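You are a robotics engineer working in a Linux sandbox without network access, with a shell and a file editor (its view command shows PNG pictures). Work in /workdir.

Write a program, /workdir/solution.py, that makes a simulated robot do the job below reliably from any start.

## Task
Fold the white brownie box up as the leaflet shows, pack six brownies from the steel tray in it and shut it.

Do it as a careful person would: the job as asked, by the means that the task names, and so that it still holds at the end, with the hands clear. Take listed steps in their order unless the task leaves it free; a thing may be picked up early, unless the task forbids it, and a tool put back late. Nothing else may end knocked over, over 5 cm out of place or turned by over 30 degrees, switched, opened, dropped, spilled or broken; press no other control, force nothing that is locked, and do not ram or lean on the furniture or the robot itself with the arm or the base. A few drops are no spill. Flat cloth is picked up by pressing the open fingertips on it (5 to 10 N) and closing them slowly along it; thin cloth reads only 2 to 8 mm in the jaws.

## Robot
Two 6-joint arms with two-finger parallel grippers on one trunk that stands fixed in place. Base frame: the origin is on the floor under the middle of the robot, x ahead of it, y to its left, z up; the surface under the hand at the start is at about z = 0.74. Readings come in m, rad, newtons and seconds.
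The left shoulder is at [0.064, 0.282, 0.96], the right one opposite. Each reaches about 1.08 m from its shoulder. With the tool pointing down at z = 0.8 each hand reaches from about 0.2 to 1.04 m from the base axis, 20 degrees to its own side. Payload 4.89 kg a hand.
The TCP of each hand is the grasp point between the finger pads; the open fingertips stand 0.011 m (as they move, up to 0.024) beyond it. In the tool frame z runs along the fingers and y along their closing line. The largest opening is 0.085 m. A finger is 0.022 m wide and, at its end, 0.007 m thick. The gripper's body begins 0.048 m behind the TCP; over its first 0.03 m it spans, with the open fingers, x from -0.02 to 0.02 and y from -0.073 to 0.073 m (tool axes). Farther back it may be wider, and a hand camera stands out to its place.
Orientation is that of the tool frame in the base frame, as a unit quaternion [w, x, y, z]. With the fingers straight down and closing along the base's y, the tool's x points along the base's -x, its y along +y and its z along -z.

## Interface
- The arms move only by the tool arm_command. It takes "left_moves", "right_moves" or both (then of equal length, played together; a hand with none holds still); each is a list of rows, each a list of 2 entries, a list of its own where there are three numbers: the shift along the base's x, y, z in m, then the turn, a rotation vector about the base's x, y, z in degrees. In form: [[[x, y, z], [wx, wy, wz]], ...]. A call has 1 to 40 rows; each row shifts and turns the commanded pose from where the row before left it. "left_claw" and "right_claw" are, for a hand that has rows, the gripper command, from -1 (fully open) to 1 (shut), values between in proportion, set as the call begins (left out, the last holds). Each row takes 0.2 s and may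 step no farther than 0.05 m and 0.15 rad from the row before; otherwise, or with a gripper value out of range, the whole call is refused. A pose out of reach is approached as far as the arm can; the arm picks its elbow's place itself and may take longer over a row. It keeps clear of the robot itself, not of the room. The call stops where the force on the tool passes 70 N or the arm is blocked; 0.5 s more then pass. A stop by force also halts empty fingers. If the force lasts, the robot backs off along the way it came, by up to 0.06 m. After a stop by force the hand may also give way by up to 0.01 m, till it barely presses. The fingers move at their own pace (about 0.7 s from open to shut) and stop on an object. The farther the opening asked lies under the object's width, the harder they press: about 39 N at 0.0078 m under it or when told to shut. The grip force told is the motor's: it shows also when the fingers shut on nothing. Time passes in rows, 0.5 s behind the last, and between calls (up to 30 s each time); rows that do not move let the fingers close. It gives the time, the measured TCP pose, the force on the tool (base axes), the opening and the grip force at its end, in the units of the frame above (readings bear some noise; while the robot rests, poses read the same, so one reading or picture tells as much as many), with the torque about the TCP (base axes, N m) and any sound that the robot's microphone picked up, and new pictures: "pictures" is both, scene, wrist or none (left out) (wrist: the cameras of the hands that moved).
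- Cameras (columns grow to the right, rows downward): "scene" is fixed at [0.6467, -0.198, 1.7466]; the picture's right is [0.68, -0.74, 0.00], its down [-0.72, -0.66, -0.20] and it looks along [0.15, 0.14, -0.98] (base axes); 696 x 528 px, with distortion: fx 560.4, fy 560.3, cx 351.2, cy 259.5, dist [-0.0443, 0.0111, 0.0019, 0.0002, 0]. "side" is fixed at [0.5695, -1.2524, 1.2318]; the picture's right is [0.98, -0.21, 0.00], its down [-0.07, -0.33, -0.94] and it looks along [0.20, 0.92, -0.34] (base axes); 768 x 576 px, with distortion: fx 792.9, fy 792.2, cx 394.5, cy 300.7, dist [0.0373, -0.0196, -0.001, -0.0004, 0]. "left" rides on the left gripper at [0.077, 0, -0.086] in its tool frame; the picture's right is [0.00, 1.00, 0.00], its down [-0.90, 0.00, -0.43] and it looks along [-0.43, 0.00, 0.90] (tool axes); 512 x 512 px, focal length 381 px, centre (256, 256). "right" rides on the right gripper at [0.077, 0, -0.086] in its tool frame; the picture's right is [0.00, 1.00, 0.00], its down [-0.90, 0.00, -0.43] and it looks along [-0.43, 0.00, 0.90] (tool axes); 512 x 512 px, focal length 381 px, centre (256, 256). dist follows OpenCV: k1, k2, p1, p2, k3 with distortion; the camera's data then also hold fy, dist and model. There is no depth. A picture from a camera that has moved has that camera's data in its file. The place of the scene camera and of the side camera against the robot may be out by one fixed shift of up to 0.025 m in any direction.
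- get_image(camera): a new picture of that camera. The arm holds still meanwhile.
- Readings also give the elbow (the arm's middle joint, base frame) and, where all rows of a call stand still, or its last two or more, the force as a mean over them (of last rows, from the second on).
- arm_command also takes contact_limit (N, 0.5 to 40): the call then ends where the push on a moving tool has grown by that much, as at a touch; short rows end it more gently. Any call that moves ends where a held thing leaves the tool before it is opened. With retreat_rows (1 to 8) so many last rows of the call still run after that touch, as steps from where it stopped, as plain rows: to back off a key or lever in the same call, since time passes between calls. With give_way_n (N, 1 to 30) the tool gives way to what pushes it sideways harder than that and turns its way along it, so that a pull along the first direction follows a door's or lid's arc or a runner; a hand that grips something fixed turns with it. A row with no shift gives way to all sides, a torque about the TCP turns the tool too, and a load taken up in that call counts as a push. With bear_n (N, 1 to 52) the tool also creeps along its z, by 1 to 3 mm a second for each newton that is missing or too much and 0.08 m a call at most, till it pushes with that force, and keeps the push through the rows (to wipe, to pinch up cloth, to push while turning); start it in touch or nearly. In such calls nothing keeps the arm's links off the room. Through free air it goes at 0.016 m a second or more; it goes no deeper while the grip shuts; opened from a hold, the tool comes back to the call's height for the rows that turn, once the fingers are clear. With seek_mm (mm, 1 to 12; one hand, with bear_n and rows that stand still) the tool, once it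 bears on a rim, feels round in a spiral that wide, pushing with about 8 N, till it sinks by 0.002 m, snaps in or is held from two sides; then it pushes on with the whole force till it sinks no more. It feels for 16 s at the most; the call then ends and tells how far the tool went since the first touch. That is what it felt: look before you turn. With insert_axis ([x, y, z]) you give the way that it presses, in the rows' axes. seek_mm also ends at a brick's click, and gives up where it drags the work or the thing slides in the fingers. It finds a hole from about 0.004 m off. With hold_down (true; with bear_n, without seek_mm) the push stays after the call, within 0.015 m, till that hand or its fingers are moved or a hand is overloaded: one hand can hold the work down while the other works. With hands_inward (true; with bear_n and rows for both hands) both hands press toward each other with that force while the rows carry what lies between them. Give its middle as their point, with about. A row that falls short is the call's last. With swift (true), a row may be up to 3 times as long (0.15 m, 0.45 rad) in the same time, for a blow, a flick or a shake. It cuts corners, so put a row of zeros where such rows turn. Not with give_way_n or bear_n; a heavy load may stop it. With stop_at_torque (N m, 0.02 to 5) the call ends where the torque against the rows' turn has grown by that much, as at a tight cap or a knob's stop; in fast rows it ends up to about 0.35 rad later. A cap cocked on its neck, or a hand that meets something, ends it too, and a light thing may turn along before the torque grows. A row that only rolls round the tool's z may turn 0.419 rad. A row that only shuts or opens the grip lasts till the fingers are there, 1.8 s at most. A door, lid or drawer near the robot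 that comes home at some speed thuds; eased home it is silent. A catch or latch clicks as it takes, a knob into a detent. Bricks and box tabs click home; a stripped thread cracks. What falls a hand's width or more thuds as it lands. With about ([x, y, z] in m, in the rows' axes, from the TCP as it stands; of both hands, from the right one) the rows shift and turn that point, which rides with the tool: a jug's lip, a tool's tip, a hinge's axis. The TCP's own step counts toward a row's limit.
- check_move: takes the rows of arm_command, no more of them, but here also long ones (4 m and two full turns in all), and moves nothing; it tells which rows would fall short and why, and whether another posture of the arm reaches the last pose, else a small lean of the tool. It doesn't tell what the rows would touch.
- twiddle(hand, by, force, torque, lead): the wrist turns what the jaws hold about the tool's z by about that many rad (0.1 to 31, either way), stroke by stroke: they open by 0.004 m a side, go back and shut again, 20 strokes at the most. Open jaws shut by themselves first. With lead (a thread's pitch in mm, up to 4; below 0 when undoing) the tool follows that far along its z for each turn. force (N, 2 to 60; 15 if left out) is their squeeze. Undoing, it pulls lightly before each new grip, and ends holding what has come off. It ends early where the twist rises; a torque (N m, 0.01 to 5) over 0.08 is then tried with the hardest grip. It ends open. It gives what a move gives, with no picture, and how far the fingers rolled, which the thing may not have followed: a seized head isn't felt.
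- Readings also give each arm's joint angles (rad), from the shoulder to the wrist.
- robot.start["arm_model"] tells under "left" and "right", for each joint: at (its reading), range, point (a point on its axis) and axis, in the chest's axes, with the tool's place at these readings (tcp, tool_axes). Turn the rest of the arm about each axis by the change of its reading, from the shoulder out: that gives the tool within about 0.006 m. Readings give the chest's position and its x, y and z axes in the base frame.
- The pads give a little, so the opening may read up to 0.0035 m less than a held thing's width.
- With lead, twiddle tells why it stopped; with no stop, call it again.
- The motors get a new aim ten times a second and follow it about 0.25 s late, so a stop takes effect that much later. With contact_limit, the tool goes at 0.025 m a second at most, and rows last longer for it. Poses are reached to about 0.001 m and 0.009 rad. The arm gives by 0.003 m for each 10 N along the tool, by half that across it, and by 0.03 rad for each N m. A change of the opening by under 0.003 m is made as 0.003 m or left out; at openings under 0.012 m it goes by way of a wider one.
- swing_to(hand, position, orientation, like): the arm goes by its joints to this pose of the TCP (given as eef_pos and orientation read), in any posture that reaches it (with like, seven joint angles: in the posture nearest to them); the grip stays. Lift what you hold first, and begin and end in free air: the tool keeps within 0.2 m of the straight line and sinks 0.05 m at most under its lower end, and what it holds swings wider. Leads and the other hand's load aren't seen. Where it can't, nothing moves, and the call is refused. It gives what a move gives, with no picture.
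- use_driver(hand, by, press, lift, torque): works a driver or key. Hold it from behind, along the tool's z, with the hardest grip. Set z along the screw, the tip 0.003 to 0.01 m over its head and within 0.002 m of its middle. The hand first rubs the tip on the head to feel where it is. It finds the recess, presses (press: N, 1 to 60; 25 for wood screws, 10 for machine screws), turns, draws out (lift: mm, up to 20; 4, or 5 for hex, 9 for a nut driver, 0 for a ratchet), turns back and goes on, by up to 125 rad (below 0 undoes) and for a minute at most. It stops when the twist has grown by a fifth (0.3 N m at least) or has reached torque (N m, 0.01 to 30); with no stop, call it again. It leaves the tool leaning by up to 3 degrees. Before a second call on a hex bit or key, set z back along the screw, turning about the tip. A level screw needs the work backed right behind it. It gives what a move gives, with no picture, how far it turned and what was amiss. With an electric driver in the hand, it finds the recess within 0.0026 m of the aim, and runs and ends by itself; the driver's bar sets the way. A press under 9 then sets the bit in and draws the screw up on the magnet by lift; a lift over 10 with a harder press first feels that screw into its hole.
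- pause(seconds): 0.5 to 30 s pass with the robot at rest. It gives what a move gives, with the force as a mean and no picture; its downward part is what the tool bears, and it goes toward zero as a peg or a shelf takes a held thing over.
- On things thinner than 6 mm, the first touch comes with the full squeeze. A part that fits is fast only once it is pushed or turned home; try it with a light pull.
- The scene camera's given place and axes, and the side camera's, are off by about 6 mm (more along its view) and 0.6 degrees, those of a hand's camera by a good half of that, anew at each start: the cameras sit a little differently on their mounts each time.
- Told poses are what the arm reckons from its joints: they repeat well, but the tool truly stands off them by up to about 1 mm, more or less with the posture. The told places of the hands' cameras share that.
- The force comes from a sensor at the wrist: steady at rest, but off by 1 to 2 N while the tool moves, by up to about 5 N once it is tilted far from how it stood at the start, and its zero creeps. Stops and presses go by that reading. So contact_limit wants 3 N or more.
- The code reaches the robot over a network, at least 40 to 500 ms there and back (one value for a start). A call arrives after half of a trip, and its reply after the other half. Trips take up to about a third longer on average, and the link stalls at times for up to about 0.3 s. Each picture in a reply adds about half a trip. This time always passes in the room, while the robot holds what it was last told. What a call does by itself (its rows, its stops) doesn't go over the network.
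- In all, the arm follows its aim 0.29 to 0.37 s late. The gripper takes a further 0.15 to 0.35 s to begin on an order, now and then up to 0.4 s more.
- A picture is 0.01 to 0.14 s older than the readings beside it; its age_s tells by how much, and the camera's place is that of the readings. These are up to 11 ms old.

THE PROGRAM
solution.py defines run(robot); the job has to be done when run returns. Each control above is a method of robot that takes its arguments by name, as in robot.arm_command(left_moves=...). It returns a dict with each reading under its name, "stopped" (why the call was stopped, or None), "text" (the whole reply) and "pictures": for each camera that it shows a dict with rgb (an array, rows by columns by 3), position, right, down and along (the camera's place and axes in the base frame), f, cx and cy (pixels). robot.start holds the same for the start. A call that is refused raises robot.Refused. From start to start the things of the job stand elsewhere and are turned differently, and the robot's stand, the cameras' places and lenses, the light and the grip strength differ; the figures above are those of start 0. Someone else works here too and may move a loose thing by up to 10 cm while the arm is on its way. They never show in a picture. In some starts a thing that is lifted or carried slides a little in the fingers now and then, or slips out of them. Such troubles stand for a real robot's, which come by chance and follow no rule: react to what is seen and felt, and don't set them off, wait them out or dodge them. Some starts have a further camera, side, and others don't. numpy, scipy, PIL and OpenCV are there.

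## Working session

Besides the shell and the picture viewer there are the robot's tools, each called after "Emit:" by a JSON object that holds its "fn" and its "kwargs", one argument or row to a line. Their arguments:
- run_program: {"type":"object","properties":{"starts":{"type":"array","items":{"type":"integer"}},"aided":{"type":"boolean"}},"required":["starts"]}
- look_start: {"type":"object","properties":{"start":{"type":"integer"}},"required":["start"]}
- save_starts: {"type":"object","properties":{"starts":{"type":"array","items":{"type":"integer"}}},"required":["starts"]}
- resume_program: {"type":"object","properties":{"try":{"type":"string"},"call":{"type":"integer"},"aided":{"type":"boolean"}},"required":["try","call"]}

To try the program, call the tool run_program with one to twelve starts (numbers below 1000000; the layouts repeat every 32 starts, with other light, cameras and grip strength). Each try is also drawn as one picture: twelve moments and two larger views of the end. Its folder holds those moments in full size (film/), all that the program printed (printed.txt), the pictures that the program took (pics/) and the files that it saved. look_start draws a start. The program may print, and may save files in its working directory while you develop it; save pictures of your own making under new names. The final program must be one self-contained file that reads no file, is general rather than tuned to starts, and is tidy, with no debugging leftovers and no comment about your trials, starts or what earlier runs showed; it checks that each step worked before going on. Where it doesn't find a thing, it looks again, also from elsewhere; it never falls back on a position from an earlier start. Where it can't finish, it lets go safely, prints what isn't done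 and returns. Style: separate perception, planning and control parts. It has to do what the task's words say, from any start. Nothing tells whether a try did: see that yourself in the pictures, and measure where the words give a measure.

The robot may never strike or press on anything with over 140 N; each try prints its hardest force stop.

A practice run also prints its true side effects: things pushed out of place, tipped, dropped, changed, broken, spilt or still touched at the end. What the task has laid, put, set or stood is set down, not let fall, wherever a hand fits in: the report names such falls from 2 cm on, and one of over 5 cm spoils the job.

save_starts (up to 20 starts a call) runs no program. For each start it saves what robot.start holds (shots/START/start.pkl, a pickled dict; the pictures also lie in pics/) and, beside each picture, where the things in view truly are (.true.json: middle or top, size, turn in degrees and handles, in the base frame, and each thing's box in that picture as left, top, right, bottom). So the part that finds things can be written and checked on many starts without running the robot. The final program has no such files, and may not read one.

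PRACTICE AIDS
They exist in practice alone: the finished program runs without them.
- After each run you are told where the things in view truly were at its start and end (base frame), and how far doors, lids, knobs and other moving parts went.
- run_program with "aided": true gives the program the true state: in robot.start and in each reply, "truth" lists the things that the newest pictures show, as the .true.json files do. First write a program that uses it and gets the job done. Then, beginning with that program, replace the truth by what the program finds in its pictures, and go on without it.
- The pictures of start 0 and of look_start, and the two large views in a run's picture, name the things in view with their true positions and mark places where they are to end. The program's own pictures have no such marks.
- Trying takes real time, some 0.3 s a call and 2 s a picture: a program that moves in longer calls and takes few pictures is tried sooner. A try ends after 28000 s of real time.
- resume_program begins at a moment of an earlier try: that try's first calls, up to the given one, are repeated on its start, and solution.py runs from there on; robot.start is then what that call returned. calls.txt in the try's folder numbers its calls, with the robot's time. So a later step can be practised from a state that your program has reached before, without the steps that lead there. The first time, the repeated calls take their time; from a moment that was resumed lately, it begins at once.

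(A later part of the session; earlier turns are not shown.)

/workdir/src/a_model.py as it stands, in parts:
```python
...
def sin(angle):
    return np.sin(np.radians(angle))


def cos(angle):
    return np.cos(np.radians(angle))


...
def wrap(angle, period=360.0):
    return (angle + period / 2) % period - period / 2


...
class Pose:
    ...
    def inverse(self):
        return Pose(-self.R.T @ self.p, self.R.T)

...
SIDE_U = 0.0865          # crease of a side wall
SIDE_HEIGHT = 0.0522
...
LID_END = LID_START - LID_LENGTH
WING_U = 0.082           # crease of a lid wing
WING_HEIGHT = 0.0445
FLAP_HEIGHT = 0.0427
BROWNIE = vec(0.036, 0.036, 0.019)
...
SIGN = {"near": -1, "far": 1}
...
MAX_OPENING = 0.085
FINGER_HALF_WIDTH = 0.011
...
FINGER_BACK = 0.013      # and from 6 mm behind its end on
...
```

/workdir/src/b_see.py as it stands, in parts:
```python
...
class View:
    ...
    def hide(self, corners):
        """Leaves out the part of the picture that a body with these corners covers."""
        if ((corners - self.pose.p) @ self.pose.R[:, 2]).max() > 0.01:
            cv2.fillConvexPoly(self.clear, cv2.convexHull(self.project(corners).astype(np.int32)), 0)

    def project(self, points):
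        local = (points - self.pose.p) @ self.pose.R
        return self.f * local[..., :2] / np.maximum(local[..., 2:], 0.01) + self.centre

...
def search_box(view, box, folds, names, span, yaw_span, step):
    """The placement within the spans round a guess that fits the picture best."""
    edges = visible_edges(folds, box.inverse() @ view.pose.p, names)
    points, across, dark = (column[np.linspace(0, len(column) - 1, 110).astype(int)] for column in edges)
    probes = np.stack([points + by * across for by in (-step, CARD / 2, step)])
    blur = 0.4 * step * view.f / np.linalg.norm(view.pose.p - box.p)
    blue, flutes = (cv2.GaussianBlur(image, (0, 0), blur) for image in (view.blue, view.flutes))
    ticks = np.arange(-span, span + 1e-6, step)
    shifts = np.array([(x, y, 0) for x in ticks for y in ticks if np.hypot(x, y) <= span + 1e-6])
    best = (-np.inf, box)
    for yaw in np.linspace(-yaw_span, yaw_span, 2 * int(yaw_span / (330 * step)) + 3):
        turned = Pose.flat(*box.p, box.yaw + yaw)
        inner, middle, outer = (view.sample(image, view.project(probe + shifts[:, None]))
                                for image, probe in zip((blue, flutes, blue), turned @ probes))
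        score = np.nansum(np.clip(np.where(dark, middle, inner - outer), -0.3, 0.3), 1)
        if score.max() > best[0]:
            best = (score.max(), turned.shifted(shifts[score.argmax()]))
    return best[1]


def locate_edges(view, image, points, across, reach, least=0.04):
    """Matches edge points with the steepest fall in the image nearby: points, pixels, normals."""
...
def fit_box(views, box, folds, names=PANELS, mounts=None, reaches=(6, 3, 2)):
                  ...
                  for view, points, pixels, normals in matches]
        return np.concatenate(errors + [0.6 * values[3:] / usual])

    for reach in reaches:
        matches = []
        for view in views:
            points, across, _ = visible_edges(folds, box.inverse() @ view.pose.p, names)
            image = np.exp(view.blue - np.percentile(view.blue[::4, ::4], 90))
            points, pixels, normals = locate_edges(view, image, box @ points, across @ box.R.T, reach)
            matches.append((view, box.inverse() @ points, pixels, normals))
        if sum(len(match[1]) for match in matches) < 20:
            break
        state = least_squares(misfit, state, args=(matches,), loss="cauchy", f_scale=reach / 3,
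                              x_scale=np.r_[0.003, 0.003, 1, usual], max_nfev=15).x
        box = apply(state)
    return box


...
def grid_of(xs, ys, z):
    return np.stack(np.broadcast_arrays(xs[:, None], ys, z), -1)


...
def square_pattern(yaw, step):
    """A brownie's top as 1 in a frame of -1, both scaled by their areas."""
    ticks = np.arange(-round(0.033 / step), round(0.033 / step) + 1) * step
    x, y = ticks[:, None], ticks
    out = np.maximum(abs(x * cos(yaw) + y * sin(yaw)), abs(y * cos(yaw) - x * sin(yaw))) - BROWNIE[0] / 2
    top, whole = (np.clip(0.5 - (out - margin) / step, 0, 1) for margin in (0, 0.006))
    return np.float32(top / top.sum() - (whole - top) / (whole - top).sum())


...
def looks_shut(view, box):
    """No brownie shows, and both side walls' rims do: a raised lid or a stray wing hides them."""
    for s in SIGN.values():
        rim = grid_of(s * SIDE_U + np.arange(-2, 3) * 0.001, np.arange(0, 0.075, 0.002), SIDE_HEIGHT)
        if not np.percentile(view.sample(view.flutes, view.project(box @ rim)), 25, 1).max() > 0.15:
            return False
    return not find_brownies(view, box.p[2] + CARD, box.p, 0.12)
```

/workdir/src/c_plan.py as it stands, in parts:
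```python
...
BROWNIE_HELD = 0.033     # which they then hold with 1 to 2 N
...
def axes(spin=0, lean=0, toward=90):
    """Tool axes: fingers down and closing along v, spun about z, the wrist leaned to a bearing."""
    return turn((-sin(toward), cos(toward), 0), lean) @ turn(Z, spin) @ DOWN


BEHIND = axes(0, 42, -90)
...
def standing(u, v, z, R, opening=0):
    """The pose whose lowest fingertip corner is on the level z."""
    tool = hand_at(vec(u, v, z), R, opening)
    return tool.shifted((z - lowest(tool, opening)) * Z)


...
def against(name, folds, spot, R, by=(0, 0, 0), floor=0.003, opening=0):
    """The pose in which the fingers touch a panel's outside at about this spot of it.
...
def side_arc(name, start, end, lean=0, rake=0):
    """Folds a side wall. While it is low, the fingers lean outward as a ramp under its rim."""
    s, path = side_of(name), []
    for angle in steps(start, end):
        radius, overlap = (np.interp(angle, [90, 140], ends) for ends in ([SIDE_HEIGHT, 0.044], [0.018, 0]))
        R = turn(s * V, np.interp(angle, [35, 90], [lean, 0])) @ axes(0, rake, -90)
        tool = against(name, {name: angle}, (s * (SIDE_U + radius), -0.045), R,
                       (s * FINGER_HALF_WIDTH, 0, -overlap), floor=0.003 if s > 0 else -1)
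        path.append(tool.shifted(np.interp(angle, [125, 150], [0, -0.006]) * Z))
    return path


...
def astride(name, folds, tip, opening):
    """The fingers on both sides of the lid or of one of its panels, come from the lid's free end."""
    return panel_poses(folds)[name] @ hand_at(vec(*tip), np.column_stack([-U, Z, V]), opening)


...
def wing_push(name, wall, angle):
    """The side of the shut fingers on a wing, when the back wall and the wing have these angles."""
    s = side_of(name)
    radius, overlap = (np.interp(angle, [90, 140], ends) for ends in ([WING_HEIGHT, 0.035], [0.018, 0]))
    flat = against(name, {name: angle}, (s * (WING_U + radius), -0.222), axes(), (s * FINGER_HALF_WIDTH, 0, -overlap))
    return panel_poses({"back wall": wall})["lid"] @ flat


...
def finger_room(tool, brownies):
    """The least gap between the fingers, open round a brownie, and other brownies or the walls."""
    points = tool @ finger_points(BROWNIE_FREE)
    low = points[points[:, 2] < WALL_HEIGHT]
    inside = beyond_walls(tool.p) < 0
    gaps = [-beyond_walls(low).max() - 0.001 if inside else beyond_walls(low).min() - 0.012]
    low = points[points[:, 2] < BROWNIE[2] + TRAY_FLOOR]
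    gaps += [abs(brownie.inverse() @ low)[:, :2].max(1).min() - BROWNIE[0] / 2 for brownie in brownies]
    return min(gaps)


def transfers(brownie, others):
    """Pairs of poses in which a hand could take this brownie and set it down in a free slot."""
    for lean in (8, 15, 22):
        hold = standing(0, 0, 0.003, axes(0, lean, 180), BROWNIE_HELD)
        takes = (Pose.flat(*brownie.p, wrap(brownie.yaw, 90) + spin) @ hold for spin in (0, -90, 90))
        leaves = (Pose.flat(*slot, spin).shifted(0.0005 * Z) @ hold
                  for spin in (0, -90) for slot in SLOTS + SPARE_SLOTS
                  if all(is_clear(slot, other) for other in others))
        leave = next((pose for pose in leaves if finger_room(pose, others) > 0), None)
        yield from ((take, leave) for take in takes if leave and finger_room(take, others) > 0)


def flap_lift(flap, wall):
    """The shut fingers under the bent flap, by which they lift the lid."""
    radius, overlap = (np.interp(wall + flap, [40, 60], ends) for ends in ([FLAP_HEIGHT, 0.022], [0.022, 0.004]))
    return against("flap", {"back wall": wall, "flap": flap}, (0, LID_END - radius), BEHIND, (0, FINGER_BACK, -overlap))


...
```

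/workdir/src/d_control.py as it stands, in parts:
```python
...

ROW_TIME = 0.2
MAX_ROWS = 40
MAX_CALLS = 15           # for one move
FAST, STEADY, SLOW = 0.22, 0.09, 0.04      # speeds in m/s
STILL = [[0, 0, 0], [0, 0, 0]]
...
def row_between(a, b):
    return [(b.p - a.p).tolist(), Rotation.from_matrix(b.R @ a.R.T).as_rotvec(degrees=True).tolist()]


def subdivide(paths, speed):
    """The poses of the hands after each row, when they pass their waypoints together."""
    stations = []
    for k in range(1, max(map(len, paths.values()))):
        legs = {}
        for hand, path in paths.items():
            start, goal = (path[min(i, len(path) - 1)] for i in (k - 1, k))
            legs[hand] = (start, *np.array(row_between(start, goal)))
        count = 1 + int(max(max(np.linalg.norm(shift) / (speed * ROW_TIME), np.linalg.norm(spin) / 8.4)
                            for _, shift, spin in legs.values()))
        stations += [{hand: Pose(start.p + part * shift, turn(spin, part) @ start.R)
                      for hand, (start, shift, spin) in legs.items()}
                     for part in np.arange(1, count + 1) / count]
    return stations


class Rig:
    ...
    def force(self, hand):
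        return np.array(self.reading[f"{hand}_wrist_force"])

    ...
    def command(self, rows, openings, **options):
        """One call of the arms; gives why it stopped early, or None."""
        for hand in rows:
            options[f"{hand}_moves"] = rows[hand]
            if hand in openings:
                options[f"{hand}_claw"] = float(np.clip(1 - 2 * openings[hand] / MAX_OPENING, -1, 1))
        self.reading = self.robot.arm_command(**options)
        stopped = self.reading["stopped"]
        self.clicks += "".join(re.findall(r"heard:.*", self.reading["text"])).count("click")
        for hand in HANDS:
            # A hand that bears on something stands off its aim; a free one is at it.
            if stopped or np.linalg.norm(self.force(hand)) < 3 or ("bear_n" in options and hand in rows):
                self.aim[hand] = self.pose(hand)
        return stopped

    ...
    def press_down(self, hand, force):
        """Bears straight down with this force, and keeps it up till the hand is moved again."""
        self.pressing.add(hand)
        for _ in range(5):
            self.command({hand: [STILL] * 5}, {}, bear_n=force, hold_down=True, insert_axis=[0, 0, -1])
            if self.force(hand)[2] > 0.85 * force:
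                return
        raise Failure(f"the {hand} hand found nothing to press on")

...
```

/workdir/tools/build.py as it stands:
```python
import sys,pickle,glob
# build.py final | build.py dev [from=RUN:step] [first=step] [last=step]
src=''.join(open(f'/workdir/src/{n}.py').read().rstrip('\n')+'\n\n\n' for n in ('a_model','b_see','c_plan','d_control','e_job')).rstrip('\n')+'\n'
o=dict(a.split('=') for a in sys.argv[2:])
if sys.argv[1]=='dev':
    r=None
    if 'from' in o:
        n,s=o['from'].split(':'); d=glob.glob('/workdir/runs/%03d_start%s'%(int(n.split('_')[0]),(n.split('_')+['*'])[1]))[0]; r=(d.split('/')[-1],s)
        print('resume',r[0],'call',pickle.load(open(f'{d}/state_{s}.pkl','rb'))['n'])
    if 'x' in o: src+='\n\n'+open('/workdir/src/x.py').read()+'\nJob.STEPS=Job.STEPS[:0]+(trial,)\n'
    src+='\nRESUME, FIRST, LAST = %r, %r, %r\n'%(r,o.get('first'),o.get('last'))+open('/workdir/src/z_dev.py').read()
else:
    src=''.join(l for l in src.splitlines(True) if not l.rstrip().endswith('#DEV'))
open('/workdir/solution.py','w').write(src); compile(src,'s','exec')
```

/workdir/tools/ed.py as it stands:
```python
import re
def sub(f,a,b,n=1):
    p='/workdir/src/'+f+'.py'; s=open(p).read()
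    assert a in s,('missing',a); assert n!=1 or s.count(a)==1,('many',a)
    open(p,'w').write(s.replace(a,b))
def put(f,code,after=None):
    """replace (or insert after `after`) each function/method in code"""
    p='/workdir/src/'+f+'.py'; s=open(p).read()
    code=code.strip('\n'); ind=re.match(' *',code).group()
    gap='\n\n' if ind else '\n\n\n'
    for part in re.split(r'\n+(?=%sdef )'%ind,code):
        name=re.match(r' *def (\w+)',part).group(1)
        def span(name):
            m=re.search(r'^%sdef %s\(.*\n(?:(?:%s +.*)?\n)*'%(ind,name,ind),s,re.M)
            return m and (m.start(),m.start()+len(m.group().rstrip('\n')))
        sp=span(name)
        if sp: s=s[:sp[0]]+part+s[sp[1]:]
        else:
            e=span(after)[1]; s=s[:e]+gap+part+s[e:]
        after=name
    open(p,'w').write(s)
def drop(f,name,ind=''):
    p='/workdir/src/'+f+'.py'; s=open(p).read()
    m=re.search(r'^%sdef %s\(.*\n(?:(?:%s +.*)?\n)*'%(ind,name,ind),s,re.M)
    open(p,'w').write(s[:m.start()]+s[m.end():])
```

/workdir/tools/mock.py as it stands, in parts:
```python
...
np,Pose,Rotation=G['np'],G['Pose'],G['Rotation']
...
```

```bash
cd /workdir && cp -r src backup/src_050pre && cat > /tmp/e.py <<'EOF'
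exec(open('/workdir/tools/ed.py').read())
sub('b_see','''            cv2.fillConvexPoly(self.clear, cv2.convexHull(self.project(corners).astype(np.int32)), 0)
''','''            hull = cv2.convexHull(self.project(corners).astype(np.int32))
            cv2.fillConvexPoly(self.clear, hull, 0)
''')
sub('b_see','''    points, across, dark = (column[np.linspace(0, len(column) - 1, 110).astype(int)] for column in edges)
''','''    chosen = np.linspace(0, len(edges[0]) - 1, 110).astype(int)
    points, across, dark = (column[chosen] for column in edges)
''')
sub('b_see','''            points, pixels, normals = locate_edges(view, image, box @ points, across @ box.R.T, reach)
            matches.append((view, box.inverse() @ points, pixels, normals))
''','''            points, *seen = locate_edges(view, image, box @ points, across @ box.R.T, reach)
            matches.append((view, box.inverse() @ points, *seen))
''')
sub('b_see','''    out = np.maximum(abs(x * cos(yaw) + y * sin(yaw)), abs(y * cos(yaw) - x * sin(yaw))) - BROWNIE[0] / 2
''','''    along, across = x * cos(yaw) + y * sin(yaw), y * cos(yaw) - x * sin(yaw)
    out = np.maximum(abs(along), abs(across)) - BROWNIE[0] / 2
''')
sub('b_see','''    for s in SIGN.values():
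        rim = grid_of(s * SIDE_U + np.arange(-2, 3) * 0.001, np.arange(0, 0.075, 0.002), SIDE_HEIGHT)
''','''    across, along = np.arange(-2, 3) * 0.001, np.arange(0, 0.075, 0.002)
    for s in SIGN.values():
        rim = grid_of(s * SIDE_U + across, along, SIDE_HEIGHT)
''')
sub('c_plan','''        radius, overlap = (np.interp(angle, [90, 140], ends) for ends in ([SIDE_HEIGHT, 0.044], [0.018, 0]))
''','''        radius = np.interp(angle, [90, 140], [SIDE_HEIGHT, 0.044])
        overlap = np.interp(angle, [90, 140], [0.018, 0])
''')
sub('c_plan','''    """The fingers on both sides of the lid or of one of its panels, come from the lid's free end."""''',
'''    """The fingers on both sides of a wing or the flap, come from the lid's free end."""''')
sub('c_plan','''    radius, overlap = (np.interp(angle, [90, 140], ends) for ends in ([WING_HEIGHT, 0.035], [0.018, 0]))
    flat = against(name, {name: angle}, (s * (WING_U + radius), -0.222), axes(), (s * FINGER_HALF_WIDTH, 0, -overlap))
''','''    radius = np.interp(angle, [90, 140], [WING_HEIGHT, 0.035])
    overlap = np.interp(angle, [90, 140], [0.018, 0])
    flat = against(name, {name: angle}, (s * (WING_U + radius), -0.222), axes(),
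                   (s * FINGER_HALF_WIDTH, 0, -overlap))
''')
sub('c_plan','''    gaps += [abs(brownie.inverse() @ low)[:, :2].max(1).min() - BROWNIE[0] / 2 for brownie in brownies]
''','''    gaps += [abs(brownie.inverse() @ low)[:, :2].max(1).min() - BROWNIE[0] / 2
             for brownie in brownies]
''')
sub('c_plan','''    for lean in (8, 15, 22):
        hold = standing(0, 0, 0.003, axes(0, lean, 180), BROWNIE_HELD)
        takes = (Pose.flat(*brownie.p, wrap(brownie.yaw, 90) + spin) @ hold for spin in (0, -90, 90))
''','''    yaw = wrap(brownie.yaw, 90)
    for lean in (8, 15, 22):
        hold = standing(0, 0, 0.003, axes(0, lean, 180), BROWNIE_HELD)
        takes = (Pose.flat(*brownie.p, yaw + spin) @ hold for spin in (0, -90, 90))
''')
sub('c_plan','''    radius, overlap = (np.interp(wall + flap, [40, 60], ends) for ends in ([FLAP_HEIGHT, 0.022], [0.022, 0.004]))
    return against("flap", {"back wall": wall, "flap": flap}, (0, LID_END - radius), BEHIND, (0, FINGER_BACK, -overlap))
''','''    radius = np.interp(wall + flap, [40, 60], [FLAP_HEIGHT, 0.022])
    overlap = np.interp(wall + flap, [40, 60], [0.022, 0.004])
    return against("flap", {"back wall": wall, "flap": flap}, (0, LID_END - radius), BEHIND,
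                   (0, FINGER_BACK, -overlap))
''')
sub('d_control','''    return [(b.p - a.p).tolist(), Rotation.from_matrix(b.R @ a.R.T).as_rotvec(degrees=True).tolist()]
''','''    spin = Rotation.from_matrix(b.R @ a.R.T).as_rotvec(degrees=True)
    return [(b.p - a.p).tolist(), spin.tolist()]
''')
sub('d_control','''        count = 1 + int(max(max(np.linalg.norm(shift) / (speed * ROW_TIME), np.linalg.norm(spin) / 8.4)
                            for _, shift, spin in legs.values()))
''','''        count = 1 + int(max(np.linalg.norm(share) for _, shift, spin in legs.values()
                            for share in (shift / (speed * ROW_TIME), spin / ROW_TURN)))
''')
sub('d_control','''ROW_TIME = 0.2
''','''ROW_TIME = 0.2
ROW_TURN = 8.4           # the most that a row may turn
''')
sub('d_control','''                options[f"{hand}_claw"] = float(np.clip(1 - 2 * openings[hand] / MAX_OPENING, -1, 1))
''','''                options[f"{hand}_claw"] = float(np.interp(openings[hand], [0, MAX_OPENING], [1, -1]))
''')
sub('d_control','''                options[f"{hand}_claw"] = float(np.interp(openings[hand], [0, MAX_OPENING], [1, -1]))
''','''                claw = np.interp(openings[hand], [0, MAX_OPENING], [1, -1])
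                options[f"{hand}_claw"] = float(claw)
''')
sub('d_control','''            if stopped or np.linalg.norm(self.force(hand)) < 3 or ("bear_n" in options and hand in rows):
''','''            crept = "bear_n" in options and hand in rows
            if stopped or crept or np.linalg.norm(self.force(hand)) < 3:
''')
sub('d_control','''            self.command({hand: [STILL] * 5}, {}, bear_n=force, hold_down=True, insert_axis=[0, 0, -1])
''','''            self.command({hand: [STILL] * 5}, {}, bear_n=force, insert_axis=[0, 0, -1],
                         hold_down=True)
''')
EOF
python3 /tmp/e.py && awk 'length>100 {print FILENAME":"FNR": "$0}' src/[a-e]_*.py; python3 tools/build.py dev && time python3 tools/mock.py 3 8 | tail -8
```

```text
3 t538 ; 8 t543 ; 

real	0m2.491s
user	0m2.272s
sys	0m0.342s
```

Emit:
{"fn": "run_program", "kwargs": {
  "starts": [32,34,36,38,39,41,42,43],
  "aided": true
}}

```text
start 32: the program ran to its end; ended at 695 s after 348 calls; force stops 0; side effects: none; picture: runs/050_start32/film.png
truly, at the start (base frame, m): white brownie box middle [0.817, -0.154, 0.741], turned -179.0 degrees; brownie middle [0.82, 0.176, 0.753], turned -90.0 degrees; white brownie box inside top [0.817, -0.155, 0.743], turned -179.0 degrees; brownie middle [0.888, 0.173, 0.753], turned -93.0 degrees; brownie middle [0.752, 0.18, 0.753], turned -96.0 degrees; brownie middle [0.817, 0.116, 0.753], turned -96.0 degrees; brownie middle [0.749, 0.12, 0.753], turned -93.0 degrees; brownie middle [0.885, 0.113, 0.753], turned -90.0 degrees; steel tray middle [0.818, 0.146, 0.745], turned -93.0 degrees; white brownie box right side middle [0.704, -0.155, 0.741], turned to 0.0 degrees (shut 90.0, open 0.0); white brownie box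 right back ear middle [0.705, -0.272, 0.741], turned to 0.0 degrees (shut 90.0, open 0.0); white brownie box right front ear middle [0.703, -0.037, 0.741], turned to -0.0 degrees (shut 90.0, open 0.0); white brownie box right lid wing middle [0.717, -0.389, 0.741], turned to 0.0 degrees (shut 90.0, open 0.0); white brownie box inner wall middle [0.816, 0.024, 0.741], turned to -0.0 degrees (shut 90.0, open 0.0); white brownie box back wall middle [0.818, -0.272, 0.741], turned to -0.0 degrees (shut 90.0, open 0.0); white brownie box wall top middle [0.816, -0.005, 0.741], turned to -0.0 degrees (shut 90.0, open 0.0)
truly, at the end (base frame, m): white brownie box middle [0.699, -0.079, 0.741], turned -178.0 degrees; brownie middle [0.749, -0.111, 0.752], turned -88.0 degrees; white brownie box inside top [0.699, -0.081, 0.743], turned -178.0 degrees; brownie middle [0.746, -0.051, 0.752], turned -88.0 degrees; brownie middle [0.698, -0.112, 0.752], turned -87.0 degrees; brownie middle [0.698, -0.054, 0.752], turned -88.0 degrees; brownie middle [0.65, -0.115, 0.752], turned -88.0 degrees; brownie middle [0.648, -0.057, 0.752], turned -88.0 degrees; white brownie box lid middle [0.699, -0.086, 0.794], turned to 92.7 degrees (shut 90.0, open 0.0); steel tray middle [0.818, 0.146, 0.745], turned -93.0 degrees; white brownie box wall top middle [0.695, 0.01, 0.794], turned to 93.7 degrees (shut 90.0, open 0.0); white brownie box right lid wing middle [0.617, -0.086, 0.773], turned to 89.9 degrees (shut 90.0, open 0.0); white brownie box right side middle [0.612, -0.082, 0.768], turned to 90.0 degrees (shut 90.0, open 0.0); white brownie box lid flap middle [0.696, 0.001, 0.772], turned to 87.0 degrees (shut 90.0, open 0.0); white brownie box left lid wing middle [0.781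, -0.08, 0.773], turned to 89.8 degrees (shut 90.0, open 0.0); white brownie box inner wall middle [0.695, 0.006, 0.768], turned to 85.5 degrees (shut 90.0, open 0.0)
truly, parts that move: white brownie box right side turns from 90 (shut) to 0 (open) degrees: 0 at the start, 0 to 161 on the way, 90 at the end; white brownie box right back ear turns from 90 (shut) to 0 (open) degrees: 0 at the start, -78.5 to 150.4 on the way, 89.5 at the end; white brownie box right front ear turns from 90 (shut) to 0 (open) degrees: -0 at the start, -78.5 to 151.7 on the way, 89.6 at the end; white brownie box right lid wing turns from 90 (shut) to 0 (open) degrees: 0 at the start, 0 to 172 on the way, 89.9 at the end; white brownie box inner wall turns from 90 (shut) to 0 (open) degrees: -0 at the start, -0 to 108.7 on the way, 85.5 at the end; white brownie box back wall turns from 90 (shut) to 0 (open) degrees: -0 at the start, -0.3 to 90.5 on the way, 87.6 at the end; white brownie box wall top turns from 90 (shut) to 0 (open) degrees: -0 at the start, -0.1 to 97.7 on the way, 93.7 at the end; white brownie box left side turns from 90 (shut) to 0 (open) degrees: 0 at the start, 0 to 161.1 on the way, 90 at the end

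start 34: the program ran to its end; ended at 705 s after 332 calls; force stops 0; side effects: none; picture: runs/050_start34/film.png
truly, at the start (base frame, m): white brownie box middle [0.807, -0.14, 0.741], turned -173.0 degrees; brownie middle [0.815, 0.116, 0.753], turned -85.0 degrees; white brownie box inside top [0.807, -0.142, 0.743], turned -173.0 degrees; brownie middle [0.946, 0.187, 0.753], turned -85.0 degrees; brownie middle [0.81, 0.176, 0.753], turned -88.0 degrees; brownie middle [0.878, 0.182, 0.753], turned -82.0 degrees; brownie middle [0.883, 0.122, 0.753], turned -88.0 degrees; brownie middle [0.951, 0.128, 0.753], turned -82.0 degrees; white brownie box right back ear middle [0.71, -0.271, 0.741], turned to 0.0 degrees (shut 90.0, open 0.0); white brownie box right side middle [0.695, -0.154, 0.741], turned to 0.0 degrees (shut 90.0, open 0.0); white brownie box right lid wing middle [0.735, -0.386, 0.741], turned to 0.0 degrees (shut 90.0, open 0.0); white brownie box back wall middle [0.822, -0.257, 0.741], turned to -0.0 degrees (shut 90.0, open 0.0); white brownie box lid middle [0.836, -0.37, 0.741], turned to 0.0 degrees (shut 90.0, open 0.0); white brownie box right front ear middle [0.68, -0.038, 0.741], turned to -0.0 degrees (shut 90.0, open 0.0); white brownie box lid flap middle [0.85, -0.477, 0.741], turned to 0.0 degrees (shut 90.0, open 0.0); white brownie box left back ear middle [0.934, -0.243, 0.741], turned to 0.0 degrees (shut 90.0, open 0.0)
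truly, at the end (base frame, m): white brownie box middle [0.747, -0.077, 0.741], turned -179.0 degrees; brownie middle [0.799, -0.107, 0.752], turned -89.0 degrees; white brownie box inside top [0.747, -0.079, 0.743], turned -179.0 degrees; brownie middle [0.797, -0.05, 0.752], turned -88.0 degrees; brownie middle [0.749, -0.11, 0.752], turned -89.0 degrees; brownie middle [0.748, -0.052, 0.752], turned -89.0 degrees; brownie middle [0.699, -0.111, 0.752], turned -89.0 degrees; brownie middle [0.699, -0.053, 0.752], turned -89.0 degrees; white brownie box lid middle [0.748, -0.084, 0.794], turned to 92.6 degrees (shut 90.0, open 0.0); white brownie box wall top middle [0.745, 0.012, 0.794], turned to 93.7 degrees (shut 90.0, open 0.0); steel tray middle [0.88, 0.151, 0.745], turned -85.0 degrees; white brownie box right lid wing middle [0.666, -0.083, 0.773], turned to 90.4 degrees (shut 90.0, open 0.0); white brownie box lid flap middle [0.745, 0.003, 0.772], turned to 87.1 degrees (shut 90.0, open 0.0); white brownie box right side middle [0.661, -0.079, 0.768], turned to 90.2 degrees (shut 90.0, open 0.0); white brownie box left lid wing middle [0.829, -0.079, 0.773], turned to 90.3 degrees (shut 90.0, open 0.0); white brownie box inner wall middle [0.745, 0.008, 0.768], turned to 85.6 degrees (shut 90.0, open 0.0)
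truly, parts that move: white brownie box right back ear turns from 90 (shut) to 0 (open) degrees: 0 at the start, -78.7 to 149.3 on the way, 89.5 at the end; white brownie box right side turns from 90 (shut) to 0 (open) degrees: 0 at the start, 0 to 161.1 on the way, 90.2 at the end; white brownie box right lid wing turns from 90 (shut) to 0 (open) degrees: 0 at the start, 0 to 172 on the way, 90.4 at the end; white brownie box back wall turns from 90 (shut) to 0 (open) degrees: -0 at the start, -0.3 to 90.5 on the way, 87.6 at the end; white brownie box lid turns from 90 (shut) to 0 (open) degrees: 0 at the start, -2.3 to 92.6 on the way, 92.6 at the end; white brownie box right front ear turns from 90 (shut) to 0 (open) degrees: -0 at the start, -78.7 to 151.6 on the way, 89.6 at the end; white brownie box lid flap turns from 90 (shut) to 0 (open) degrees: 0 at the start, -1.5 to 97.3 on the way, 87.1 at the end; white brownie box left back ear turns from 90 (shut) to 0 (open) degrees: 0 at the start, -78.1 to 150.5 on the way, 89.5 at the end

start 36: the program ran to its end; ended at 679 s after 341 calls; force stops 0; side effects: none; picture: runs/050_start36/film.png
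truly, at the start (base frame, m): white brownie box middle [0.801, -0.195, 0.741], turned -158.0 degrees; brownie middle [0.704, 0.084, 0.753], turned -103.0 degrees; white brownie box inside top [0.802, -0.197, 0.743], turned -158.0 degrees; brownie middle [0.718, 0.142, 0.753], turned -106.0 degrees; brownie middle [0.85, 0.111, 0.753], turned -103.0 degrees; brownie middle [0.836, 0.053, 0.753], turned -100.0 degrees; brownie middle [0.77, 0.068, 0.753], turned -106.0 degrees; brownie middle [0.784, 0.127, 0.753], turned -100.0 degrees; white brownie box right side middle [0.696, -0.238, 0.741], turned to 0.0 degrees (shut 90.0, open 0.0); white brownie box right front ear middle [0.652, -0.129, 0.741], turned to -0.0 degrees (shut 90.0, open 0.0); white brownie box right back ear middle [0.74, -0.346, 0.741], turned to 0.0 degrees (shut 90.0, open 0.0); white brownie box front wall middle [0.757, -0.085, 0.741], turned to -0.0 degrees (shut 90.0, open 0.0); white brownie box wall top middle [0.745, -0.058, 0.741], turned to -0.0 degrees (shut 90.0, open 0.0); white brownie box inner wall middle [0.734, -0.031, 0.741], turned to -0.0 degrees (shut 90.0, open 0.0); white brownie box back wall middle [0.845, -0.305, 0.741], turned to -0.0 degrees (shut 90.0, open 0.0); white brownie box right lid wing middle [0.794, -0.451, 0.741], turned to 0.0 degrees (shut 90.0, open 0.0)
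truly, at the end (base frame, m): white brownie box middle [0.75, -0.142, 0.741], turned -177.0 degrees; brownie middle [0.807, -0.17, 0.752], turned -86.0 degrees; white brownie box inside top [0.75, -0.144, 0.743], turned -177.0 degrees; brownie middle [0.801, -0.111, 0.752], turned -86.0 degrees; brownie middle [0.757, -0.173, 0.752], turned -86.0 degrees; brownie middle [0.753, -0.114, 0.752], turned -86.0 degrees; brownie middle [0.709, -0.176, 0.752], turned -86.0 degrees; brownie middle [0.703, -0.117, 0.752], turned -86.0 degrees; steel tray middle [0.777, 0.098, 0.745], turned -103.0 degrees; white brownie box lid middle [0.75, -0.149, 0.794], turned to 92.5 degrees (shut 90.0, open 0.0); white brownie box wall top middle [0.745, -0.054, 0.794], turned to 93.7 degrees (shut 90.0, open 0.0); white brownie box right lid wing middle [0.668, -0.151, 0.774], turned to 89.5 degrees (shut 90.0, open 0.0); white brownie box lid flap middle [0.745, -0.062, 0.772], turned to 87.2 degrees (shut 90.0, open 0.0); white brownie box right side middle [0.664, -0.147, 0.768], turned to 90.0 degrees (shut 90.0, open 0.0); white brownie box left lid wing middle [0.832, -0.141, 0.774], turned to 89.6 degrees (shut 90.0, open 0.0); white brownie box inner wall middle [0.745, -0.058, 0.768], turned to 85.5 degrees (shut 90.0, open 0.0)
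truly, parts that move: white brownie box right side turns from 90 (shut) to 0 (open) degrees: 0 at the start, 0 to 161 on the way, 90 at the end; white brownie box right front ear turns from 90 (shut) to 0 (open) degrees: -0 at the start, -78.3 to 151.4 on the way, 89.6 at the end; white brownie box right back ear turns from 90 (shut) to 0 (open) degrees: 0 at the start, -78.2 to 150.5 on the way, 89.5 at the end; white brownie box front wall turns from 90 (shut) to 0 (open) degrees: -0 at the start, -0 to 90.5 on the way, 89.5 at the end; white brownie box wall top turns from 90 (shut) to 0 (open) degrees: -0 at the start, -0.1 to 98.1 on the way, 93.7 at the end; white brownie box inner wall turns from 90 (shut) to 0 (open) degrees: -0 at the start, -0 to 109.4 on the way, 85.5 at the end; white brownie box back wall turns from 90 (shut) to 0 (open) degrees: -0 at the start, -0.5 to 90.5 on the way, 87.6 at the end; white brownie box right lid wing turns from 90 (shut) to 0 (open) degrees: 0 at the start, 0 to 172 on the way, 89.5 at the end

start 38: the program ran to its end; ended at 799 s after 333 calls; force stops 0; side effects: none; picture: runs/050_start38/film.png
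truly, at the start (base frame, m): white brownie box middle [0.776, -0.094, 0.741], turned -165.0 degrees; brownie middle [0.71, 0.207, 0.753], turned -81.0 degrees; white brownie box inside top [0.777, -0.096, 0.743], turned -165.0 degrees; brownie middle [0.778, 0.218, 0.753], turned -84.0 degrees; brownie middle [0.768, 0.277, 0.753], turned -78.0 degrees; brownie middle [0.701, 0.266, 0.753], turned -84.0 degrees; brownie middle [0.845, 0.23, 0.753], turned -78.0 degrees; brownie middle [0.835, 0.289, 0.753], turned -81.0 degrees; white brownie box right side middle [0.667, -0.124, 0.741], turned to 0.0 degrees (shut 90.0, open 0.0); white brownie box right front ear middle [0.637, -0.01, 0.741], turned to -0.0 degrees (shut 90.0, open 0.0); white brownie box right back ear middle [0.698, -0.237, 0.741], turned to 0.0 degrees (shut 90.0, open 0.0); white brownie box front wall middle [0.745, 0.02, 0.741], turned to -0.0 degrees (shut 90.0, open 0.0); white brownie box wall top middle [0.738, 0.049, 0.741], turned to -0.0 degrees (shut 90.0, open 0.0); white brownie box inner wall middle [0.73, 0.077, 0.741], turned to -0.0 degrees (shut 90.0, open 0.0); white brownie box back wall middle [0.807, -0.208, 0.741], turned to -0.0 degrees (shut 90.0, open 0.0); white brownie box right lid wing middle [0.739, -0.348, 0.741], turned to 0.0 degrees (shut 90.0, open 0.0)
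truly, at the end (base frame, m): white brownie box middle [0.699, 0.012, 0.741], turned -175.0 degrees; brownie middle [0.753, -0.014, 0.752], turned -85.0 degrees; white brownie box inside top [0.699, 0.011, 0.743], turned -175.0 degrees; brownie middle [0.747, 0.045, 0.752], turned -85.0 degrees; brownie middle [0.705, -0.018, 0.752], turned -85.0 degrees; brownie middle [0.698, 0.039, 0.752], turned -85.0 degrees; brownie middle [0.655, -0.023, 0.752], turned -85.0 degrees; brownie middle [0.651, 0.036, 0.752], turned -85.0 degrees; steel tray middle [0.773, 0.248, 0.745], turned -80.0 degrees; white brownie box lid middle [0.699, 0.005, 0.794], turned to 92.5 degrees (shut 90.0, open 0.0); white brownie box wall top middle [0.691, 0.101, 0.794], turned to 93.6 degrees (shut 90.0, open 0.0); white brownie box right lid wing middle [0.618, 0.002, 0.774], turned to 90.9 degrees (shut 90.0, open 0.0); white brownie box lid flap middle [0.692, 0.092, 0.772], turned to 87.2 degrees (shut 90.0, open 0.0); white brownie box right side middle [0.613, 0.005, 0.768], turned to 90.3 degrees (shut 90.0, open 0.0); white brownie box left lid wing middle [0.78, 0.016, 0.774], turned to 91.2 degrees (shut 90.0, open 0.0); white brownie box inner wall middle [0.691, 0.097, 0.768], turned to 85.6 degrees (shut 90.0, open 0.0)
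truly, parts that move: white brownie box right side turns from 90 (shut) to 0 (open) degrees: 0 at the start, 0 to 161.1 on the way, 90.3 at the end; white brownie box right front ear turns from 90 (shut) to 0 (open) degrees: -0 at the start, -78.7 to 150.8 on the way, 89.6 at the end; white brownie box right back ear turns from 90 (shut) to 0 (open) degrees: 0 at the start, -78.7 to 148 on the way, 89.5 at the end; white brownie box front wall turns from 90 (shut) to 0 (open) degrees: -0 at the start, -0 to 90.6 on the way, 89.5 at the end; white brownie box wall top turns from 90 (shut) to 0 (open) degrees: -0 at the start, -0.1 to 98.3 on the way, 93.6 at the end; white brownie box inner wall turns from 90 (shut) to 0 (open) degrees: -0 at the start, -0 to 109.2 on the way, 85.6 at the end; white brownie box back wall turns from 90 (shut) to 0 (open) degrees: -0 at the start, -0.7 to 90.5 on the way, 87.6 at the end; white brownie box right lid wing turns from 90 (shut) to 0 (open) degrees: 0 at the start, 0 to 172 on the way, 90.9 at the end

start 39: the program ran to its end; ended at 711 s after 355 calls; force stops 0; side effects: none; picture: runs/050_start39/film.png
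truly, at the start (base frame, m): white brownie box middle [0.775, -0.081, 0.741], turned -161.0 degrees; brownie middle [0.87, 0.184, 0.753], turned -83.0 degrees; white brownie box inside top [0.776, -0.083, 0.743], turned -161.0 degrees; brownie middle [0.802, 0.179, 0.753], turned -89.0 degrees; brownie middle [0.73, 0.234, 0.753], turned -89.0 degrees; brownie middle [0.798, 0.239, 0.753], turned -83.0 degrees; brownie middle [0.866, 0.244, 0.753], turned -86.0 degrees; brownie middle [0.734, 0.174, 0.753], turned -86.0 degrees; white brownie box right back ear middle [0.706, -0.229, 0.741], turned to 0.0 degrees (shut 90.0, open 0.0); white brownie box right side middle [0.668, -0.118, 0.741], turned to 0.0 degrees (shut 90.0, open 0.0); white brownie box right front ear middle [0.63, -0.007, 0.741], turned to -0.0 degrees (shut 90.0, open 0.0); white brownie box right lid wing middle [0.754, -0.337, 0.741], turned to 0.0 degrees (shut 90.0, open 0.0); white brownie box back wall middle [0.814, -0.193, 0.741], turned to -0.0 degrees (shut 90.0, open 0.0); white brownie box lid middle [0.85, -0.3, 0.741], turned to 0.0 degrees (shut 90.0, open 0.0); white brownie box front wall middle [0.737, 0.031, 0.741], turned to -0.0 degrees (shut 90.0, open 0.0); white brownie box wall top middle [0.727, 0.059, 0.741], turned to -0.0 degrees (shut 90.0, open 0.0)
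truly, at the end (base frame, m): white brownie box middle [0.696, -0.016, 0.741], turned -178.0 degrees; brownie middle [0.747, -0.047, 0.752], turned -89.0 degrees; white brownie box inside top [0.697, -0.018, 0.743], turned -178.0 degrees; brownie middle [0.745, 0.012, 0.752], turned -88.0 degrees; brownie middle [0.699, -0.048, 0.752], turned -89.0 degrees; brownie middle [0.696, 0.01, 0.752], turned -88.0 degrees; brownie middle [0.649, -0.05, 0.752], turned -89.0 degrees; brownie middle [0.647, 0.009, 0.752], turned -89.0 degrees; white brownie box lid middle [0.697, -0.023, 0.794], turned to 92.7 degrees (shut 90.0, open 0.0); steel tray middle [0.8, 0.209, 0.745], turned -86.0 degrees; white brownie box wall top middle [0.694, 0.072, 0.794], turned to 93.7 degrees (shut 90.0, open 0.0); white brownie box right lid wing middle [0.614, -0.023, 0.773], turned to 89.4 degrees (shut 90.0, open 0.0); white brownie box lid flap middle [0.694, 0.064, 0.772], turned to 87.1 degrees (shut 90.0, open 0.0); white brownie box right side middle [0.61, -0.019, 0.768], turned to 90.0 degrees (shut 90.0, open 0.0); white brownie box left lid wing middle [0.779, -0.017, 0.773], turned to 89.8 degrees (shut 90.0, open 0.0); white brownie box inner wall middle [0.694, 0.069, 0.768], turned to 85.5 degrees (shut 90.0, open 0.0)
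truly, parts that move: white brownie box right back ear turns from 90 (shut) to 0 (open) degrees: 0 at the start, -78.3 to 150.1 on the way, 89.5 at the end; white brownie box right side turns from 90 (shut) to 0 (open) degrees: 0 at the start, 0 to 161 on the way, 90 at the end; white brownie box right front ear turns from 90 (shut) to 0 (open) degrees: -0 at the start, -78.3 to 150.8 on the way, 89.6 at the end; white brownie box right lid wing turns from 90 (shut) to 0 (open) degrees: 0 at the start, 0 to 172 on the way, 89.4 at the end; white brownie box back wall turns from 90 (shut) to 0 (open) degrees: -0 at the start, -0.3 to 90.5 on the way, 87.6 at the end; white brownie box lid turns from 90 (shut) to 0 (open) degrees: 0 at the start, -2.4 to 92.7 on the way, 92.7 at the end; white brownie box front wall turns from 90 (shut) to 0 (open) degrees: -0 at the start, -0.7 to 90.5 on the way, 89.5 at the end; white brownie box wall top turns from 90 (shut) to 0 (open) degrees: -0 at the start, -0.1 to 98.1 on the way, 93.7 at the end

start 41: the program ran to its end; ended at 354 s after 164 calls; force stops 1, the hardest at 102 N; side effects: brownie box inner is still touched; picture: runs/050_start41/film.png
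truly, at the start (base frame, m): white brownie box middle [0.776, -0.175, 0.741], turned -171.0 degrees; brownie middle [0.883, 0.106, 0.753], turned -70.0 degrees; white brownie box inside top [0.776, -0.177, 0.743], turned -171.0 degrees; brownie middle [0.818, 0.087, 0.753], turned -76.0 degrees; brownie middle [0.753, 0.068, 0.753], turned -73.0 degrees; brownie middle [0.736, 0.125, 0.753], turned -76.0 degrees; brownie middle [0.866, 0.164, 0.753], turned -73.0 degrees; brownie middle [0.801, 0.144, 0.753], turned -70.0 degrees; white brownie box right side middle [0.664, -0.193, 0.741], turned to -0.0 degrees (shut 90.0, open 0.0); white brownie box right back ear middle [0.683, -0.309, 0.741], turned to 0.0 degrees (shut 90.0, open 0.0); white brownie box right front ear middle [0.646, -0.077, 0.741], turned to -0.0 degrees (shut 90.0, open 0.0); white brownie box back wall middle [0.795, -0.292, 0.741], turned to -0.0 degrees (shut 90.0, open 0.0); white brownie box right lid wing middle [0.712, -0.423, 0.741], turned to 0.0 degrees (shut 90.0, open 0.0); white brownie box front wall middle [0.757, -0.058, 0.741], turned to -0.0 degrees (shut 90.0, open 0.0); white brownie box lid middle [0.813, -0.403, 0.741], turned to 0.0 degrees (shut 90.0, open 0.0); white brownie box wall top middle [0.753, -0.029, 0.741], turned to -0.0 degrees (shut 90.0, open 0.0)
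truly, at the end (base frame, m): white brownie box middle [0.68, -0.105, 0.742], turned -164.0 degrees; brownie middle [0.883, 0.106, 0.753], turned -70.0 degrees; white brownie box inside top [0.68, -0.107, 0.743], turned -164.0 degrees; brownie middle [0.818, 0.087, 0.753], turned -76.0 degrees; brownie middle [0.753, 0.068, 0.753], turned -73.0 degrees; brownie middle [0.736, 0.125, 0.753], turned -76.0 degrees; brownie middle [0.866, 0.164, 0.753], turned -73.0 degrees; brownie middle [0.801, 0.144, 0.753], turned -70.0 degrees; white brownie box inner wall middle [0.652, -0.007, 0.791], turned to 51.2 degrees (shut 90.0, open 0.0); white brownie box wall top middle [0.645, 0.019, 0.781], turned to 70.9 degrees (shut 90.0, open 0.0); white brownie box front wall middle [0.65, 0.002, 0.76], turned to 42.6 degrees (shut 90.0, open 0.0); white brownie box right front ear middle [0.601, -0.034, 0.768], turned to 87.4 degrees (shut 90.0, open 0.0); white brownie box left front ear middle [0.711, -0.004, 0.768], turned to 88.0 degrees (shut 90.0, open 0.0); white brownie box right side middle [0.597, -0.128, 0.768], turned to 90.7 degrees (shut 90.0, open 0.0); white brownie box left side middle [0.763, -0.082, 0.768], turned to 90.5 degrees (shut 90.0, open 0.0); white brownie box right back ear middle [0.649, -0.208, 0.768], turned to 85.1 degrees (shut 90.0, open 0.0)
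truly, parts that move: white brownie box right side turns from 90 (shut) to 0 (open) degrees: -0 at the start, -0 to 161 on the way, 90.7 at the end; white brownie box right back ear turns from 90 (shut) to 0 (open) degrees: 0 at the start, -78.3 to 147.9 on the way, 85.1 at the end; white brownie box right front ear turns from 90 (shut) to 0 (open) degrees: -0 at the start, -78.4 to 151.5 on the way, 87.4 at the end; white brownie box back wall turns from 90 (shut) to 0 (open) degrees: -0 at the start, -0.5 to 7.4 on the way, -0 at the end; white brownie box right lid wing turns from 90 (shut) to 0 (open) degrees: 0 at the start, 0 to 0 on the way, 0 at the end; white brownie box front wall turns from 90 (shut) to 0 (open) degrees: -0 at the start, -0 to 90.5 on the way, 42.6 at the end; white brownie box lid turns from 90 (shut) to 0 (open) degrees: 0 at the start, 0 to 2.7 on the way, 0 at the end; white brownie box wall top turns from 90 (shut) to 0 (open) degrees: -0 at the start, -0.1 to 97.9 on the way, 70.9 at the end

start 42: the program ran to its end; ended at 401 s after 166 calls; force stops 0; side effects: brownie box is still touched; brownie box inner is still touched; brownie box roll is still touched; picture: runs/050_start42/film.png
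truly, at the start (base frame, m): white brownie box middle [0.742, -0.234, 0.741], turned -169.0 degrees; brownie middle [0.736, 0.14, 0.753], turned -96.0 degrees; white brownie box inside top [0.742, -0.236, 0.743], turned -169.0 degrees; brownie middle [0.872, 0.132, 0.753], turned -93.0 degrees; brownie middle [0.733, 0.08, 0.753], turned -93.0 degrees; brownie middle [0.801, 0.076, 0.753], turned -96.0 degrees; brownie middle [0.804, 0.136, 0.753], turned -90.0 degrees; brownie middle [0.869, 0.072, 0.753], turned -90.0 degrees; steel tray middle [0.802, 0.106, 0.745], turned -93.0 degrees; white brownie box right front ear middle [0.608, -0.14, 0.741], turned to -0.0 degrees (shut 90.0, open 0.0); white brownie box right side middle [0.631, -0.256, 0.741], turned to 0.0 degrees (shut 90.0, open 0.0); white brownie box inner wall middle [0.708, -0.06, 0.741], turned to -0.0 degrees (shut 90.0, open 0.0); white brownie box front wall middle [0.719, -0.118, 0.741], turned to -0.0 degrees (shut 90.0, open 0.0); white brownie box wall top middle [0.713, -0.089, 0.741], turned to -0.0 degrees (shut 90.0, open 0.0); white brownie box right back ear middle [0.653, -0.371, 0.741], turned to 0.0 degrees (shut 90.0, open 0.0); white brownie box back wall middle [0.764, -0.35, 0.741], turned to -0.0 degrees (shut 90.0, open 0.0)
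truly, at the end (base frame, m): white brownie box middle [0.638, -0.207, 0.741], turned 180.0 degrees; brownie middle [0.736, 0.14, 0.753], turned -96.0 degrees; white brownie box inside top [0.638, -0.209, 0.743], turned 180.0 degrees; brownie middle [0.872, 0.132, 0.753], turned -93.0 degrees; brownie middle [0.733, 0.08, 0.753], turned -93.0 degrees; brownie middle [0.801, 0.076, 0.753], turned -96.0 degrees; brownie middle [0.804, 0.136, 0.753], turned -90.0 degrees; brownie middle [0.869, 0.072, 0.753], turned -90.0 degrees; white brownie box inner wall middle [0.639, -0.134, 0.771], turned to 55.6 degrees (shut 90.0, open 0.0); white brownie box front wall middle [0.639, -0.115, 0.768], turned to 88.7 degrees (shut 90.0, open 0.0); white brownie box wall top middle [0.639, -0.118, 0.794], turned to 96.6 degrees (shut 90.0, open 0.0); white brownie box right front ear middle [0.582, -0.118, 0.768], turned to 89.6 degrees (shut 90.0, open 0.0); white brownie box back wall middle [0.637, -0.325, 0.741], turned to 0.0 degrees (shut 90.0, open 0.0); white brownie box left back ear middle [0.694, -0.297, 0.768], turned to 87.9 degrees (shut 90.0, open 0.0); white brownie box right back ear middle [0.58, -0.297, 0.768], turned to 86.4 degrees (shut 90.0, open 0.0); white brownie box left front ear middle [0.696, -0.119, 0.768], turned to 89.6 degrees (shut 90.0, open 0.0)
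truly, parts that move: white brownie box right front ear turns from 90 (shut) to 0 (open) degrees: -0 at the start, -78.5 to 150.2 on the way, 89.6 at the end; white brownie box right side turns from 90 (shut) to 0 (open) degrees: 0 at the start, 0 to 161 on the way, 90.5 at the end; white brownie box inner wall turns from 90 (shut) to 0 (open) degrees: -0 at the start, -0 to 55.6 on the way, 55.6 at the end; white brownie box front wall turns from 90 (shut) to 0 (open) degrees: -0 at the start, -0 to 90.5 on the way, 88.7 at the end; white brownie box wall top turns from 90 (shut) to 0 (open) degrees: -0 at the start, -0 to 98.2 on the way, 96.6 at the end; white brownie box right back ear turns from 90 (shut) to 0 (open) degrees: 0 at the start, -78.5 to 148.8 on the way, 86.4 at the end; white brownie box back wall turns from 90 (shut) to 0 (open) degrees: -0 at the start, -0.5 to 0.1 on the way, 0 at the end; white brownie box right lid wing turns from 90 (shut) to 0 (open) degrees: 0 at the start, 0 to 0 on the way, 0 at the end

start 43: the program ran to its end; ended at 372 s after 187 calls; force stops 0; side effects: none; picture: runs/050_start43/film.png
truly, at the start (base frame, m): white brownie box middle [0.831, -0.16, 0.741], turned 163.0 degrees; brownie middle [0.785, 0.171, 0.753], turned -82.0 degrees; white brownie box inside top [0.831, -0.162, 0.743], turned 163.0 degrees; brownie middle [0.858, 0.117, 0.753], turned -82.0 degrees; brownie middle [0.853, 0.177, 0.753], turned -85.0 degrees; brownie middle [0.79, 0.111, 0.753], turned -88.0 degrees; brownie middle [0.717, 0.165, 0.753], turned -88.0 degrees; brownie middle [0.723, 0.105, 0.753], turned -85.0 degrees; steel tray middle [0.788, 0.141, 0.745], turned -85.0 degrees; white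 brownie box right back ear middle [0.689, -0.24, 0.741], turned to 0.0 degrees (shut 90.0, open 0.0); white brownie box right side middle [0.723, -0.127, 0.741], turned to 0.0 degrees (shut 90.0, open 0.0); white brownie box right lid wing middle [0.665, -0.355, 0.741], turned to 0.0 degrees (shut 90.0, open 0.0); white brownie box right front ear middle [0.757, -0.015, 0.741], turned to -0.0 degrees (shut 90.0, open 0.0); white brownie box back wall middle [0.797, -0.273, 0.741], turned to -0.0 degrees (shut 90.0, open 0.0); white brownie box inner wall middle [0.883, 0.01, 0.741], turned to -0.0 degrees (shut 90.0, open 0.0); white brownie box lid middle [0.765, -0.381, 0.741], turned to 0.0 degrees (shut 90.0, open 0.0)
truly, at the end (base frame, m): white brownie box middle [0.689, -0.189, 0.742], turned 180.0 degrees; brownie middle [0.785, 0.171, 0.753], turned -82.0 degrees; white brownie box inside top [0.689, -0.191, 0.743], turned 180.0 degrees; brownie middle [0.858, 0.117, 0.753], turned -82.0 degrees; brownie middle [0.853, 0.177, 0.753], turned -85.0 degrees; brownie middle [0.79, 0.111, 0.753], turned -88.0 degrees; brownie middle [0.717, 0.165, 0.753], turned -88.0 degrees; brownie middle [0.723, 0.105, 0.753], turned -85.0 degrees; white brownie box right front ear middle [0.633, -0.1, 0.767], turned to 88.0 degrees (shut 90.0, open 0.0); white brownie box front wall middle [0.69, -0.075, 0.755], turned to 30.5 degrees (shut 90.0, open 0.0); white brownie box wall top middle [0.69, -0.049, 0.77], turned to -0.2 degrees (shut 90.0, open 0.0); white brownie box inner wall middle [0.69, -0.024, 0.785], turned to 0.0 degrees (shut 90.0, open 0.0); white brownie box left front ear middle [0.746, -0.101, 0.767], turned to 88.1 degrees (shut 90.0, open 0.0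); white brownie box right side middle [0.603, -0.189, 0.768], turned to 91.8 degrees (shut 90.0, open 0.0); white brownie box left side middle [0.774, -0.19, 0.768], turned to 91.9 degrees (shut 90.0, open 0.0); white brownie box right back ear middle [0.631, -0.279, 0.767], turned to 86.7 degrees (shut 90.0, open 0.0)
truly, parts that move: white brownie box right back ear turns from 90 (shut) to 0 (open) degrees: 0 at the start, -78.3 to 150.3 on the way, 86.7 at the end; white brownie box right side turns from 90 (shut) to 0 (open) degrees: 0 at the start, 0 to 161 on the way, 91.8 at the end; white brownie box right lid wing turns from 90 (shut) to 0 (open) degrees: 0 at the start, 0 to 0 on the way, -0 at the end; white brownie box right front ear turns from 90 (shut) to 0 (open) degrees: -0 at the start, -78.3 to 151 on the way, 88 at the end; white brownie box back wall turns from 90 (shut) to 0 (open) degrees: -0 at the start, -0.3 to 0.1 on the way, -0 at the end; white brownie box inner wall turns from 90 (shut) to 0 (open) degrees: -0 at the start, -4.7 to 6.4 on the way, 0 at the end; white brownie box lid turns from 90 (shut) to 0 (open) degrees: 0 at the start, 0 to 0 on the way, -0 at the end; white brownie box left back ear turns from 90 (shut) to 0 (open) degrees: 0 at the start, -78.5 to 148.4 on the way, 85.4 at the end
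```

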